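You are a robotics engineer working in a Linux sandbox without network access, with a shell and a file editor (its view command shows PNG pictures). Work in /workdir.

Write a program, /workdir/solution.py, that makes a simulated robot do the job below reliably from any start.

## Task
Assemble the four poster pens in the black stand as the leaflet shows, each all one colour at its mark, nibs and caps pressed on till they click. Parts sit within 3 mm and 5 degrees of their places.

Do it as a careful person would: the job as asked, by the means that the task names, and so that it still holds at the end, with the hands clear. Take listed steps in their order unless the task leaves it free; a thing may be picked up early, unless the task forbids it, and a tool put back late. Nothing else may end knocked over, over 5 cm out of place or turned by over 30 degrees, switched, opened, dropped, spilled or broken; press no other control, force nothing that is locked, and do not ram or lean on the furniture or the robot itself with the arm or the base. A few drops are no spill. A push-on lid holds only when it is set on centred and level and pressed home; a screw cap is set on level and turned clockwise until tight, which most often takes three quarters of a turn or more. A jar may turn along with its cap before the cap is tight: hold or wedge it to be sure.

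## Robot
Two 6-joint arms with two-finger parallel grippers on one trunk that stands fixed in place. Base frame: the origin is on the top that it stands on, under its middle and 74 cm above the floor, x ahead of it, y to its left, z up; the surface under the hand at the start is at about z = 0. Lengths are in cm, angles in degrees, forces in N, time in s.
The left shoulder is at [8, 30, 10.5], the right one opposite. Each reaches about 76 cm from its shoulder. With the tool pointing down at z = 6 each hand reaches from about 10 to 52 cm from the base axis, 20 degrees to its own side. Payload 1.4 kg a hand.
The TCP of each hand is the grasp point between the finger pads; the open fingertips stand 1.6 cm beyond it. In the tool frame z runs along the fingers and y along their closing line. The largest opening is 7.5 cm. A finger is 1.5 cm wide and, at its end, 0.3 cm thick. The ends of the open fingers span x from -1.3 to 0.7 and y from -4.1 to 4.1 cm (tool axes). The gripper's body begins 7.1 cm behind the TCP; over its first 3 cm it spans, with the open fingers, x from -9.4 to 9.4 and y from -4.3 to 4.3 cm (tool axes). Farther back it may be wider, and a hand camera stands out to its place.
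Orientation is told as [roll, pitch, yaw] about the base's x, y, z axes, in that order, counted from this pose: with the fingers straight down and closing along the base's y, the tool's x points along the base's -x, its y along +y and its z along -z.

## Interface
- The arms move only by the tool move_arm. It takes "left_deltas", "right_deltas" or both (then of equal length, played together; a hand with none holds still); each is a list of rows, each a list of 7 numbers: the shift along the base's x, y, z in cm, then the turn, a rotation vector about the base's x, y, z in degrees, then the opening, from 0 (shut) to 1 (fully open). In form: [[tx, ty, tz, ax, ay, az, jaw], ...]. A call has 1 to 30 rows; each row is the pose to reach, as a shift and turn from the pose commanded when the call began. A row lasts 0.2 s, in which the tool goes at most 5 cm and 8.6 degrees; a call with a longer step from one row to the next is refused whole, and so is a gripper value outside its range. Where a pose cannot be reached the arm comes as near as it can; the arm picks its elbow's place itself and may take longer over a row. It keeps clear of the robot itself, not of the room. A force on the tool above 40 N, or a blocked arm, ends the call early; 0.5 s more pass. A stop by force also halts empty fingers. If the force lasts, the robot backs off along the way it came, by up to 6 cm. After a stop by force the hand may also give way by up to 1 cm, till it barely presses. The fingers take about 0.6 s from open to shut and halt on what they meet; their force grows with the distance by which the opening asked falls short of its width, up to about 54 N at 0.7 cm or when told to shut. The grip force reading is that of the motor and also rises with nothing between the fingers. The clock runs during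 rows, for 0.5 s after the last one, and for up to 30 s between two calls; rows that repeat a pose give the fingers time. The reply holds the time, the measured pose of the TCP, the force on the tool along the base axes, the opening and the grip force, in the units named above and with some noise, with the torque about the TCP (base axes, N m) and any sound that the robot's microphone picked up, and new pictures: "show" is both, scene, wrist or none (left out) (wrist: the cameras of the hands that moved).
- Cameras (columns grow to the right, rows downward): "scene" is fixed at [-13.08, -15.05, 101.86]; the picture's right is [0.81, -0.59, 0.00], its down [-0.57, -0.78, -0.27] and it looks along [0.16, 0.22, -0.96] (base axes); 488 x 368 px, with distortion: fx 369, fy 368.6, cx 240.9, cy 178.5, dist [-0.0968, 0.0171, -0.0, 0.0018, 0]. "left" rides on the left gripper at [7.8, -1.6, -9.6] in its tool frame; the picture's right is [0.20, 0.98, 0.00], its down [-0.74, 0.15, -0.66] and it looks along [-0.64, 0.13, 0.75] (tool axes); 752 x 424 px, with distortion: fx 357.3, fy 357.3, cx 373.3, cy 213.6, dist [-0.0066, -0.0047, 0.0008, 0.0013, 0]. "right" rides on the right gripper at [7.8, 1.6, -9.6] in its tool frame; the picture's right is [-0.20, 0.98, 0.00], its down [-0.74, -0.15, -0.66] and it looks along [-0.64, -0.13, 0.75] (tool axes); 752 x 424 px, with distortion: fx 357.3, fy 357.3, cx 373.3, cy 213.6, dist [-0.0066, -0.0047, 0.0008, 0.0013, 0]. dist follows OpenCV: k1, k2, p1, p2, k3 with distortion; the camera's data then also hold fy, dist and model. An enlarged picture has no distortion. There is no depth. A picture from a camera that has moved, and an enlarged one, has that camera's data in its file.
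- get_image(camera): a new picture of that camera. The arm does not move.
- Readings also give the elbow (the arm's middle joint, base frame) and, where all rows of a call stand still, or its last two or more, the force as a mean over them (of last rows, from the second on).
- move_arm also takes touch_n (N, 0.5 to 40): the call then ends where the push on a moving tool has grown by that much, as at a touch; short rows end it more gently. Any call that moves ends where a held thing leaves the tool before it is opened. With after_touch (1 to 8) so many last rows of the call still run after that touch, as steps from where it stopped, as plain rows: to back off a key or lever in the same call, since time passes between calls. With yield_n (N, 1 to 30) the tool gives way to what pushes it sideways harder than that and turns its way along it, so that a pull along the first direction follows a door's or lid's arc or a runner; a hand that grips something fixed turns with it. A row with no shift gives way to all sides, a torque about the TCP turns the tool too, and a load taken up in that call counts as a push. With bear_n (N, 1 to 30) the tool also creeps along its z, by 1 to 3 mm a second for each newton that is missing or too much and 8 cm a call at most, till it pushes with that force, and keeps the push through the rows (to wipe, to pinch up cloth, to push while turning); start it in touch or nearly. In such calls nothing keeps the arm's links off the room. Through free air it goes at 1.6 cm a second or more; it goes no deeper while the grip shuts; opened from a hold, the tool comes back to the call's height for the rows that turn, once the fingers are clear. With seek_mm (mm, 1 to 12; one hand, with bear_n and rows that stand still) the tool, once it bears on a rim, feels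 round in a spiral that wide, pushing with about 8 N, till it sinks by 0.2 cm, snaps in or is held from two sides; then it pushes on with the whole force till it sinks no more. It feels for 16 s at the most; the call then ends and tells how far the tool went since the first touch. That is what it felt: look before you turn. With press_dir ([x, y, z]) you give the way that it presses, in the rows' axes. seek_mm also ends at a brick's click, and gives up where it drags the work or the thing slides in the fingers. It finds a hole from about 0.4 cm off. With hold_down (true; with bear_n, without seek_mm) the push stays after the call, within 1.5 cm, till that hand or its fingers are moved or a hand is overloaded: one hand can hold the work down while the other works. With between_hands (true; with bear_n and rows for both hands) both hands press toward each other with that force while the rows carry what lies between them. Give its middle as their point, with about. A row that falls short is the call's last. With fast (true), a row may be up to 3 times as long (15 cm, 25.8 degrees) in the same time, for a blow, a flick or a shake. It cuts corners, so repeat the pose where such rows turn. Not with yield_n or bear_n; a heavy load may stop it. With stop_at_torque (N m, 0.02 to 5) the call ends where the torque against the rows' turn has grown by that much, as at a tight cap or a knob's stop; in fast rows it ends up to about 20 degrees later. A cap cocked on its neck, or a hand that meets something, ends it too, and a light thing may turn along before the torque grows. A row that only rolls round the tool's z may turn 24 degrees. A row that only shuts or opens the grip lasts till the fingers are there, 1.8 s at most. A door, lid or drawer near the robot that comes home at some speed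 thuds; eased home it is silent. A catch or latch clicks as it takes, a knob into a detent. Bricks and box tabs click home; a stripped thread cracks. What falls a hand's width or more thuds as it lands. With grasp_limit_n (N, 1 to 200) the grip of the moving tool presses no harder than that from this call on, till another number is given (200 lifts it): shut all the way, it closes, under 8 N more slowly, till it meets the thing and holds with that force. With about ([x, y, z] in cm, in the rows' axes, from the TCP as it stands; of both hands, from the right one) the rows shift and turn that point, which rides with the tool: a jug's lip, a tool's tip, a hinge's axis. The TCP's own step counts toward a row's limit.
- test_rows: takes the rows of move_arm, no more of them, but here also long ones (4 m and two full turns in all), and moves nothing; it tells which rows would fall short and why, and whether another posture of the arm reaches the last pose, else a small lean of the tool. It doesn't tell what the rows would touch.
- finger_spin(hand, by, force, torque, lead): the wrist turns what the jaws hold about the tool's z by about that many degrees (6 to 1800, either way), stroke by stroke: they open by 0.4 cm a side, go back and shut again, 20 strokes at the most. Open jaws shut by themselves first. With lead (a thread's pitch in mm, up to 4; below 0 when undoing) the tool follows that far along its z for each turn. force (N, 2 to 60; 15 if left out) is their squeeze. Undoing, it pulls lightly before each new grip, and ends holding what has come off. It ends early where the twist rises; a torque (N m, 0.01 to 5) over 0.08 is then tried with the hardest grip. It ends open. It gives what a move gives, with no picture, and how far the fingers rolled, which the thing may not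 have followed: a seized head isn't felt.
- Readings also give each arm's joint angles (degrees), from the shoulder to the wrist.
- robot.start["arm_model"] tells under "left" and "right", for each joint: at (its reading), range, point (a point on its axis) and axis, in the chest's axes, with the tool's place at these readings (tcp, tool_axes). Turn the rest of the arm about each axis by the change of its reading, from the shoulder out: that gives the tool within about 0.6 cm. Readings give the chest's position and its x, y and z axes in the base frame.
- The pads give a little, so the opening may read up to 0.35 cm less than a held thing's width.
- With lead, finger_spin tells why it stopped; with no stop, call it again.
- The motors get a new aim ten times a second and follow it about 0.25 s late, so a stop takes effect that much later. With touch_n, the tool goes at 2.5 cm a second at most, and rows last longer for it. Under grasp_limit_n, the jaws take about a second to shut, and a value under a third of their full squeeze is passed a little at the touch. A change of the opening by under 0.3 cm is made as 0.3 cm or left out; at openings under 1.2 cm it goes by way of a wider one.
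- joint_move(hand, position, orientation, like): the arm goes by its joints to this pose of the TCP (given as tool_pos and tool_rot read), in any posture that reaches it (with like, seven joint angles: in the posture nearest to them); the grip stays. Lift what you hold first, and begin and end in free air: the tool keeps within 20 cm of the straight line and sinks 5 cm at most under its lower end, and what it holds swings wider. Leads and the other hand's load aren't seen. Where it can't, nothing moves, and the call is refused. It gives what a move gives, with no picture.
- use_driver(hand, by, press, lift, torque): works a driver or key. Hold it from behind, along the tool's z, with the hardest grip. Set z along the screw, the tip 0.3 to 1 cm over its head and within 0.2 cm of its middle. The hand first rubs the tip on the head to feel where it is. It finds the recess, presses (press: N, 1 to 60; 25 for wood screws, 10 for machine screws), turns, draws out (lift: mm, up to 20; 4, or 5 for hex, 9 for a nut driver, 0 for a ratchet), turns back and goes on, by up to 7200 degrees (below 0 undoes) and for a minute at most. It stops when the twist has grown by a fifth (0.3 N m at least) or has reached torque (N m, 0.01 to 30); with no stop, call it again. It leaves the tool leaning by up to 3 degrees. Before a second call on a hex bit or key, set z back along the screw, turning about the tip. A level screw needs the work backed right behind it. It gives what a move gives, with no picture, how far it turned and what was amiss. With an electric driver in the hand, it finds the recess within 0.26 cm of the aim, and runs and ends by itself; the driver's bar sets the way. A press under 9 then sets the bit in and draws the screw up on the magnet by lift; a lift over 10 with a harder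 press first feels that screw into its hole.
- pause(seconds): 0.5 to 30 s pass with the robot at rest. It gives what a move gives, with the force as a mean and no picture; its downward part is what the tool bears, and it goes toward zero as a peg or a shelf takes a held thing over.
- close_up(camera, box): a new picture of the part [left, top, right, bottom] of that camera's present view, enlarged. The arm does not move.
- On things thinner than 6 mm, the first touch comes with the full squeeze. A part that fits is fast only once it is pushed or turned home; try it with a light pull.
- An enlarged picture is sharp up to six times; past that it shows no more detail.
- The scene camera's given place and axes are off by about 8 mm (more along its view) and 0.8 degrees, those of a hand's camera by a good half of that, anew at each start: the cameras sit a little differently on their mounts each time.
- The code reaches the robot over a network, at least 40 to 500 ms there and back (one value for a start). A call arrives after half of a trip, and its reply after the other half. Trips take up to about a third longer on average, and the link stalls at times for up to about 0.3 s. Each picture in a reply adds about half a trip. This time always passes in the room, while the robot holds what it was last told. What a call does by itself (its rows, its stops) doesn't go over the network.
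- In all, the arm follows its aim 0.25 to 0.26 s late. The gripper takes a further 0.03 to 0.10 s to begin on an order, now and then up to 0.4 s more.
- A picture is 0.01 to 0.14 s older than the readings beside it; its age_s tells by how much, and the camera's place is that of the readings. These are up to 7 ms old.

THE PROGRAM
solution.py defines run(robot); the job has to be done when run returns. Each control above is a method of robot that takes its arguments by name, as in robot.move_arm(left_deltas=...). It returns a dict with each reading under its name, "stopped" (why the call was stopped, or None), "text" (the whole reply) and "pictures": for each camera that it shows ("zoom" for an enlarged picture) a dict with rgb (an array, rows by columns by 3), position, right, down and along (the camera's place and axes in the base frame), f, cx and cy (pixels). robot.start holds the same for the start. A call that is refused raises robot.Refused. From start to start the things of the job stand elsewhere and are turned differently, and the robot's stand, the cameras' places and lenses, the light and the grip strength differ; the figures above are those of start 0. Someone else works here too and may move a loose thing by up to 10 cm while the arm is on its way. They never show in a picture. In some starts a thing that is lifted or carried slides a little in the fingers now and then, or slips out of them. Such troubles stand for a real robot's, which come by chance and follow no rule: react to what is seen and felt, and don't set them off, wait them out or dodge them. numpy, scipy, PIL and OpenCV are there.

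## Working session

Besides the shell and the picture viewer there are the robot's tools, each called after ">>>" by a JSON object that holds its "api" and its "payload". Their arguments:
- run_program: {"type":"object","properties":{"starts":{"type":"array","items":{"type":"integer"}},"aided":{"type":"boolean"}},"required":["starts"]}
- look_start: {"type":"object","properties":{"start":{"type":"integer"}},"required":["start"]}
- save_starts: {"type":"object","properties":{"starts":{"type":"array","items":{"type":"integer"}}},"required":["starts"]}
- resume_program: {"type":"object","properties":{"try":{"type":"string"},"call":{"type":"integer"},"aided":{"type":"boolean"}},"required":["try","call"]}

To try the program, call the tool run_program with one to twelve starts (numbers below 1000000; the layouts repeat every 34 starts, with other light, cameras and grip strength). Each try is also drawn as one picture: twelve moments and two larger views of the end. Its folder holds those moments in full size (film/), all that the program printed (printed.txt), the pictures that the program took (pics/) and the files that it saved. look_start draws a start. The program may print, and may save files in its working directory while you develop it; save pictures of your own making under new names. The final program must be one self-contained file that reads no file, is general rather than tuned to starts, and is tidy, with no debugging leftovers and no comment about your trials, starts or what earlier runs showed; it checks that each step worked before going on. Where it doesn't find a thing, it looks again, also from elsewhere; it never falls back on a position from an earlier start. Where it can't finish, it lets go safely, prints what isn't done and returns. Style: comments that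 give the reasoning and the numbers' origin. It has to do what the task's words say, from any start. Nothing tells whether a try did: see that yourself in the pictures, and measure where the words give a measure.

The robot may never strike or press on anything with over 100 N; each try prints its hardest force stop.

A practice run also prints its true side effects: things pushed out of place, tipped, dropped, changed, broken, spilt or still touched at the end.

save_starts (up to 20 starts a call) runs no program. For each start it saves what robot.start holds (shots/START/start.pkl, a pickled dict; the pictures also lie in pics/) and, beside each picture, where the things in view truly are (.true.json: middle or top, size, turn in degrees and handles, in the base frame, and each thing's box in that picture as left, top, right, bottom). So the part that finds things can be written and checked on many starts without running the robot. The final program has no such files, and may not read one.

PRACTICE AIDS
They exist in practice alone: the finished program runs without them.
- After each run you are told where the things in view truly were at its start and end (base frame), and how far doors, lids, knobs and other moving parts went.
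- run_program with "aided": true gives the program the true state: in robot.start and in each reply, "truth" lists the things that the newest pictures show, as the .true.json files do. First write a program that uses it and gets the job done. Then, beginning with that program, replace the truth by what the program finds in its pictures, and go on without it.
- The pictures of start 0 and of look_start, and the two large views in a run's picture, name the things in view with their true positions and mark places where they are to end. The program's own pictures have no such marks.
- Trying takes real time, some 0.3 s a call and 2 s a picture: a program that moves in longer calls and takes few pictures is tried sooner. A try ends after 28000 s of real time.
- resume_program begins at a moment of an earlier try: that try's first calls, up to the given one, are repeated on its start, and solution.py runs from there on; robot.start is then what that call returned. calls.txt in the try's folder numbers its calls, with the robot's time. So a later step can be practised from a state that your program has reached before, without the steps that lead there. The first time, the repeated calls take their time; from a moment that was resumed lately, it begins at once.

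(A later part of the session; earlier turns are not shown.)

View /workdir/tmp/b.png

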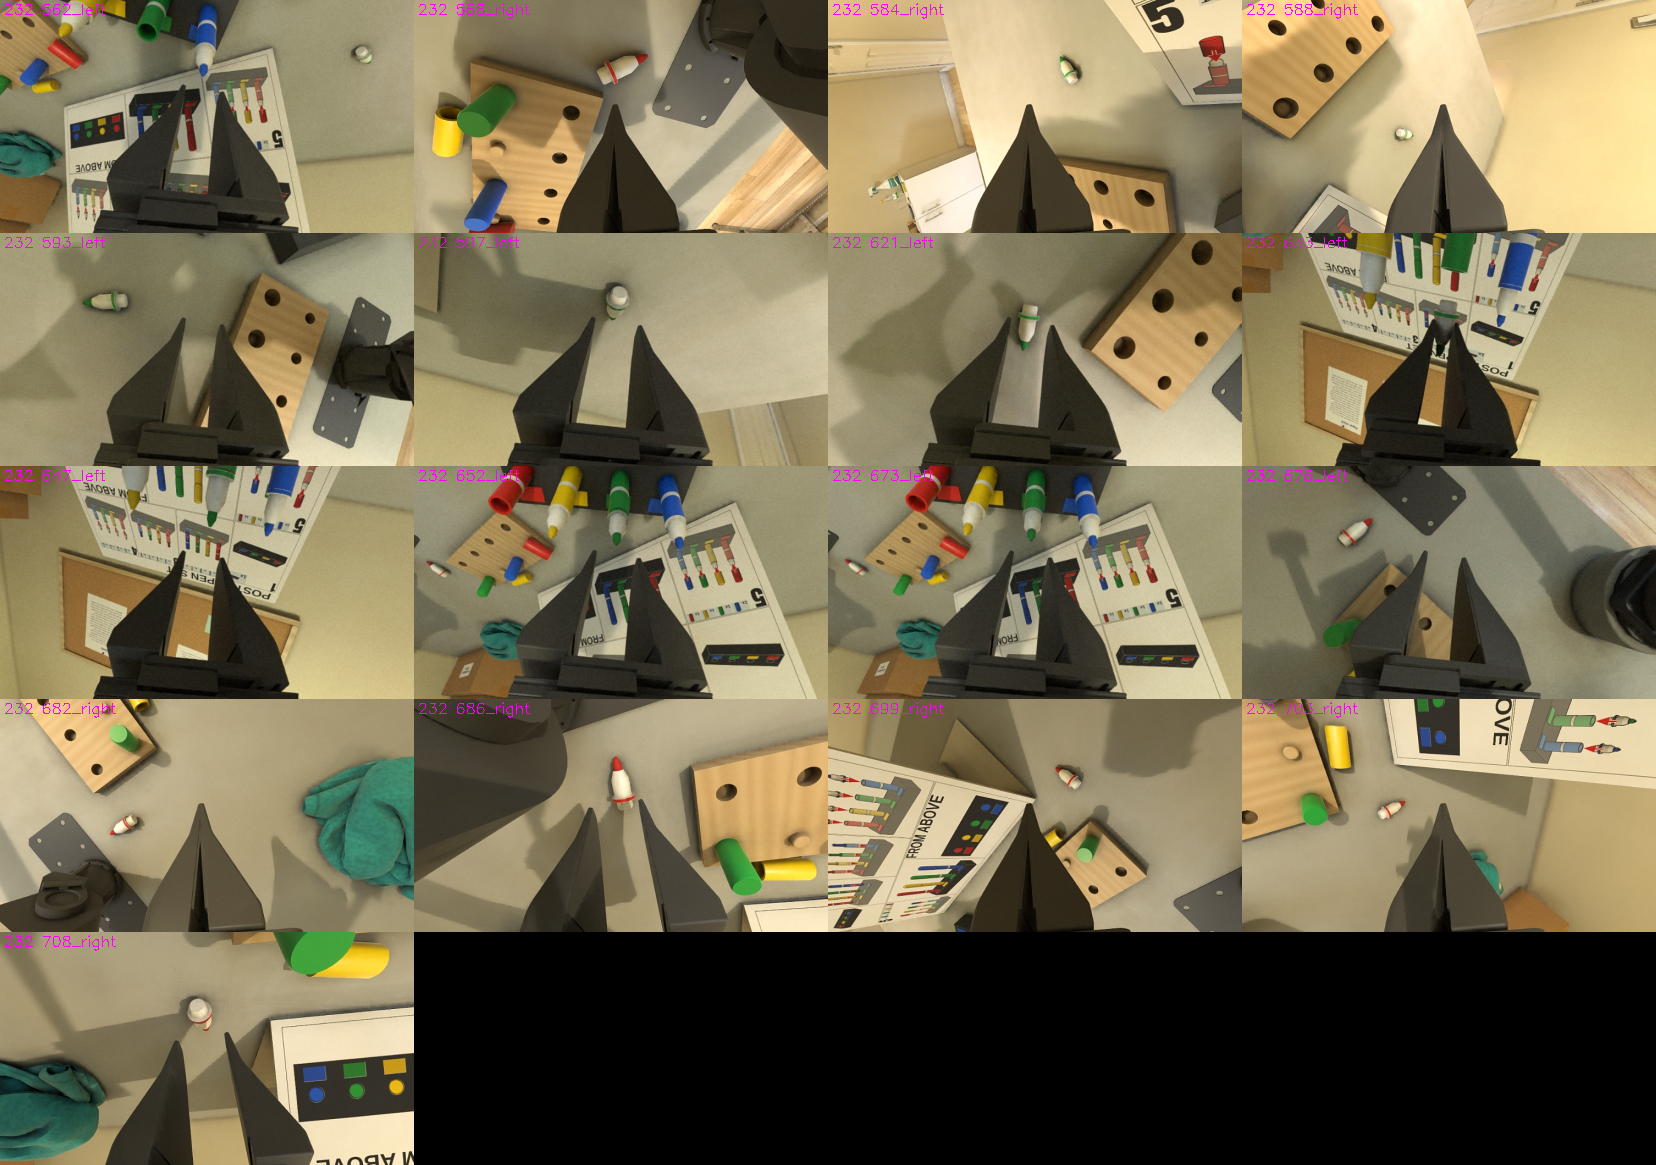

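View /workdir/tmp/c.png

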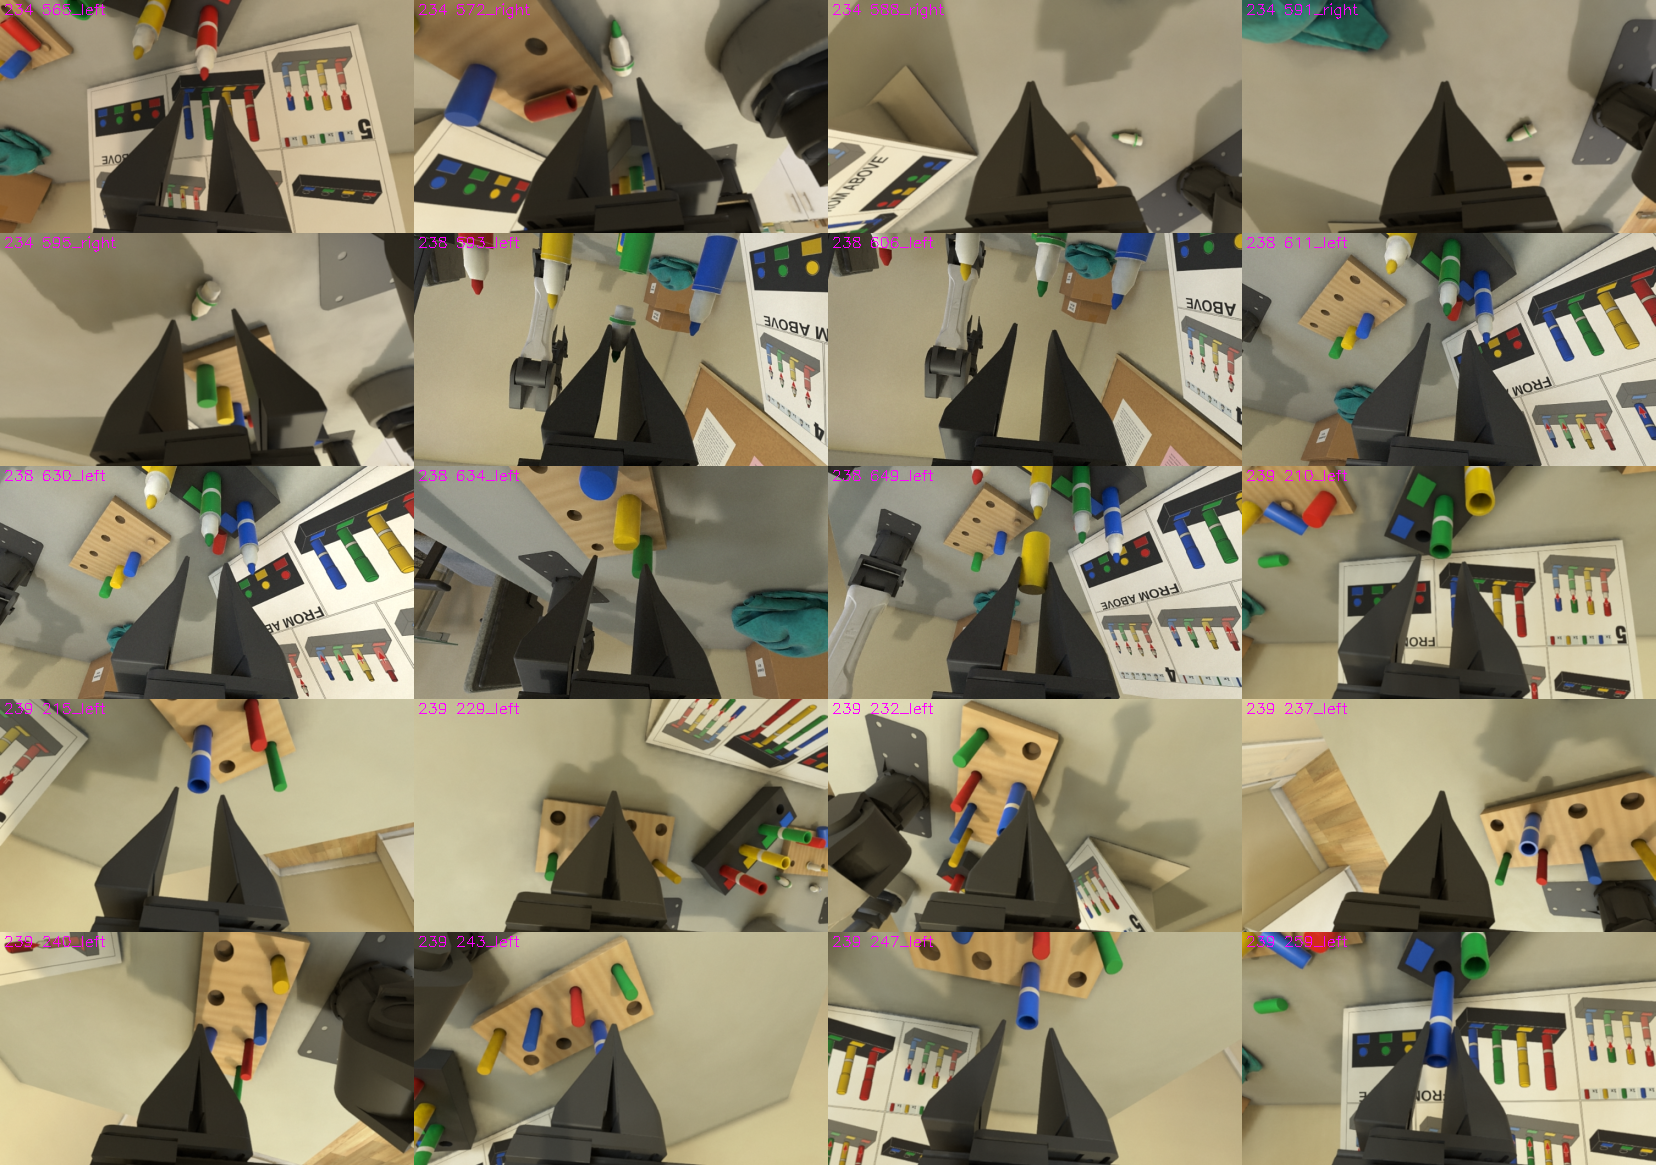

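View /workdir/tmp/a.png

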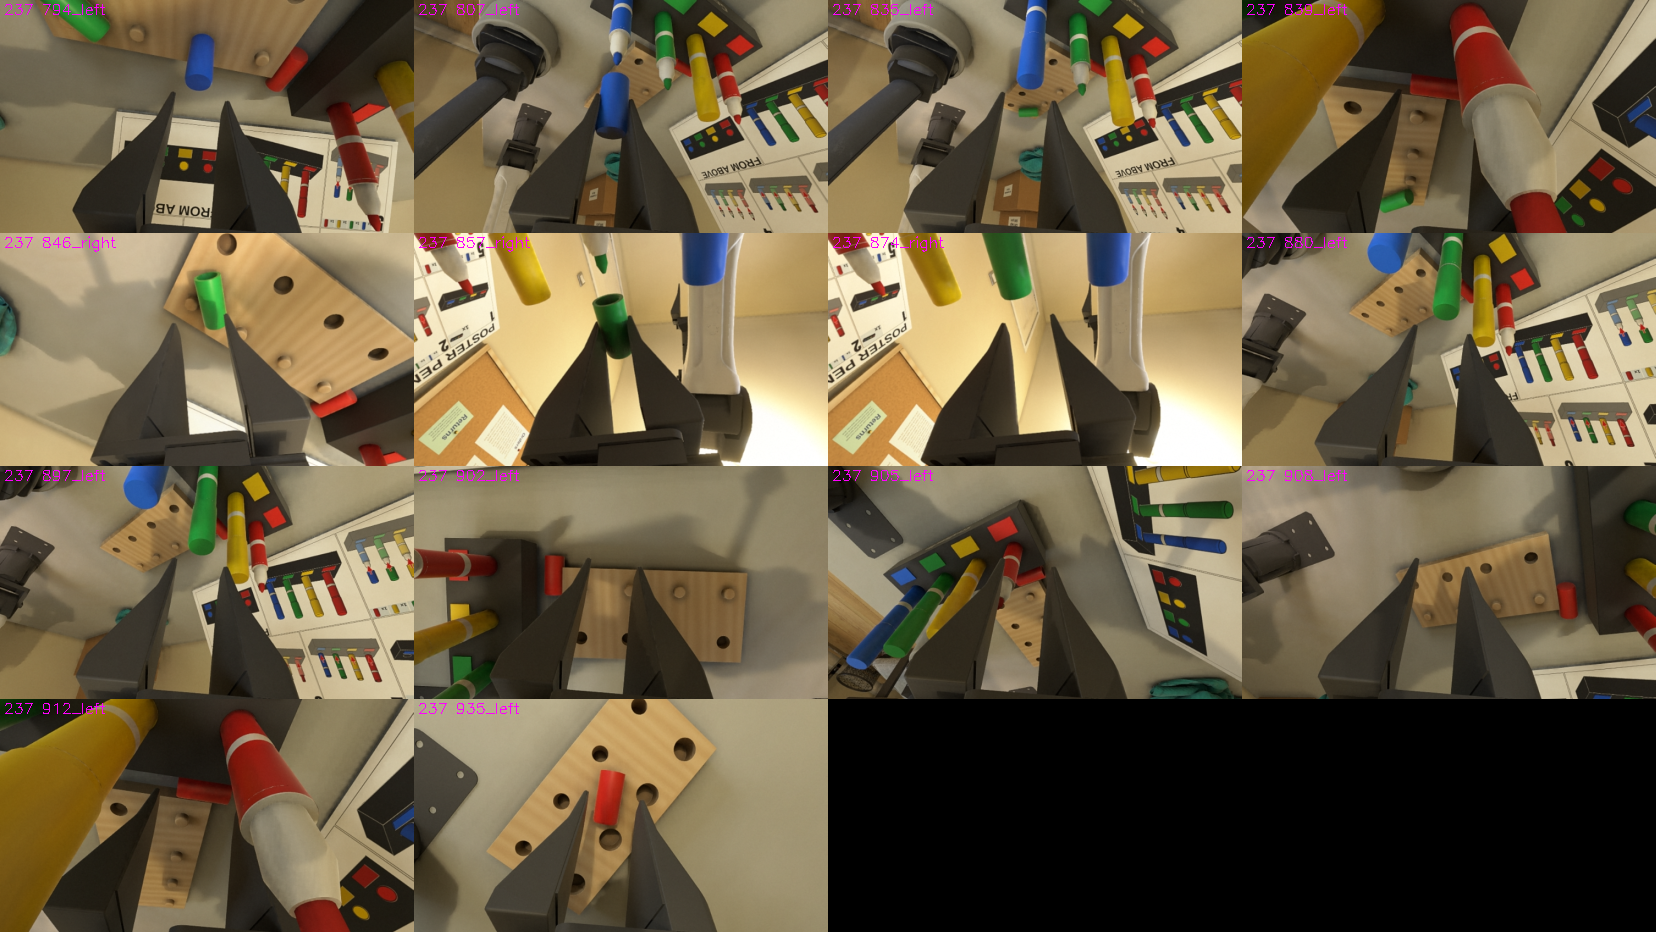

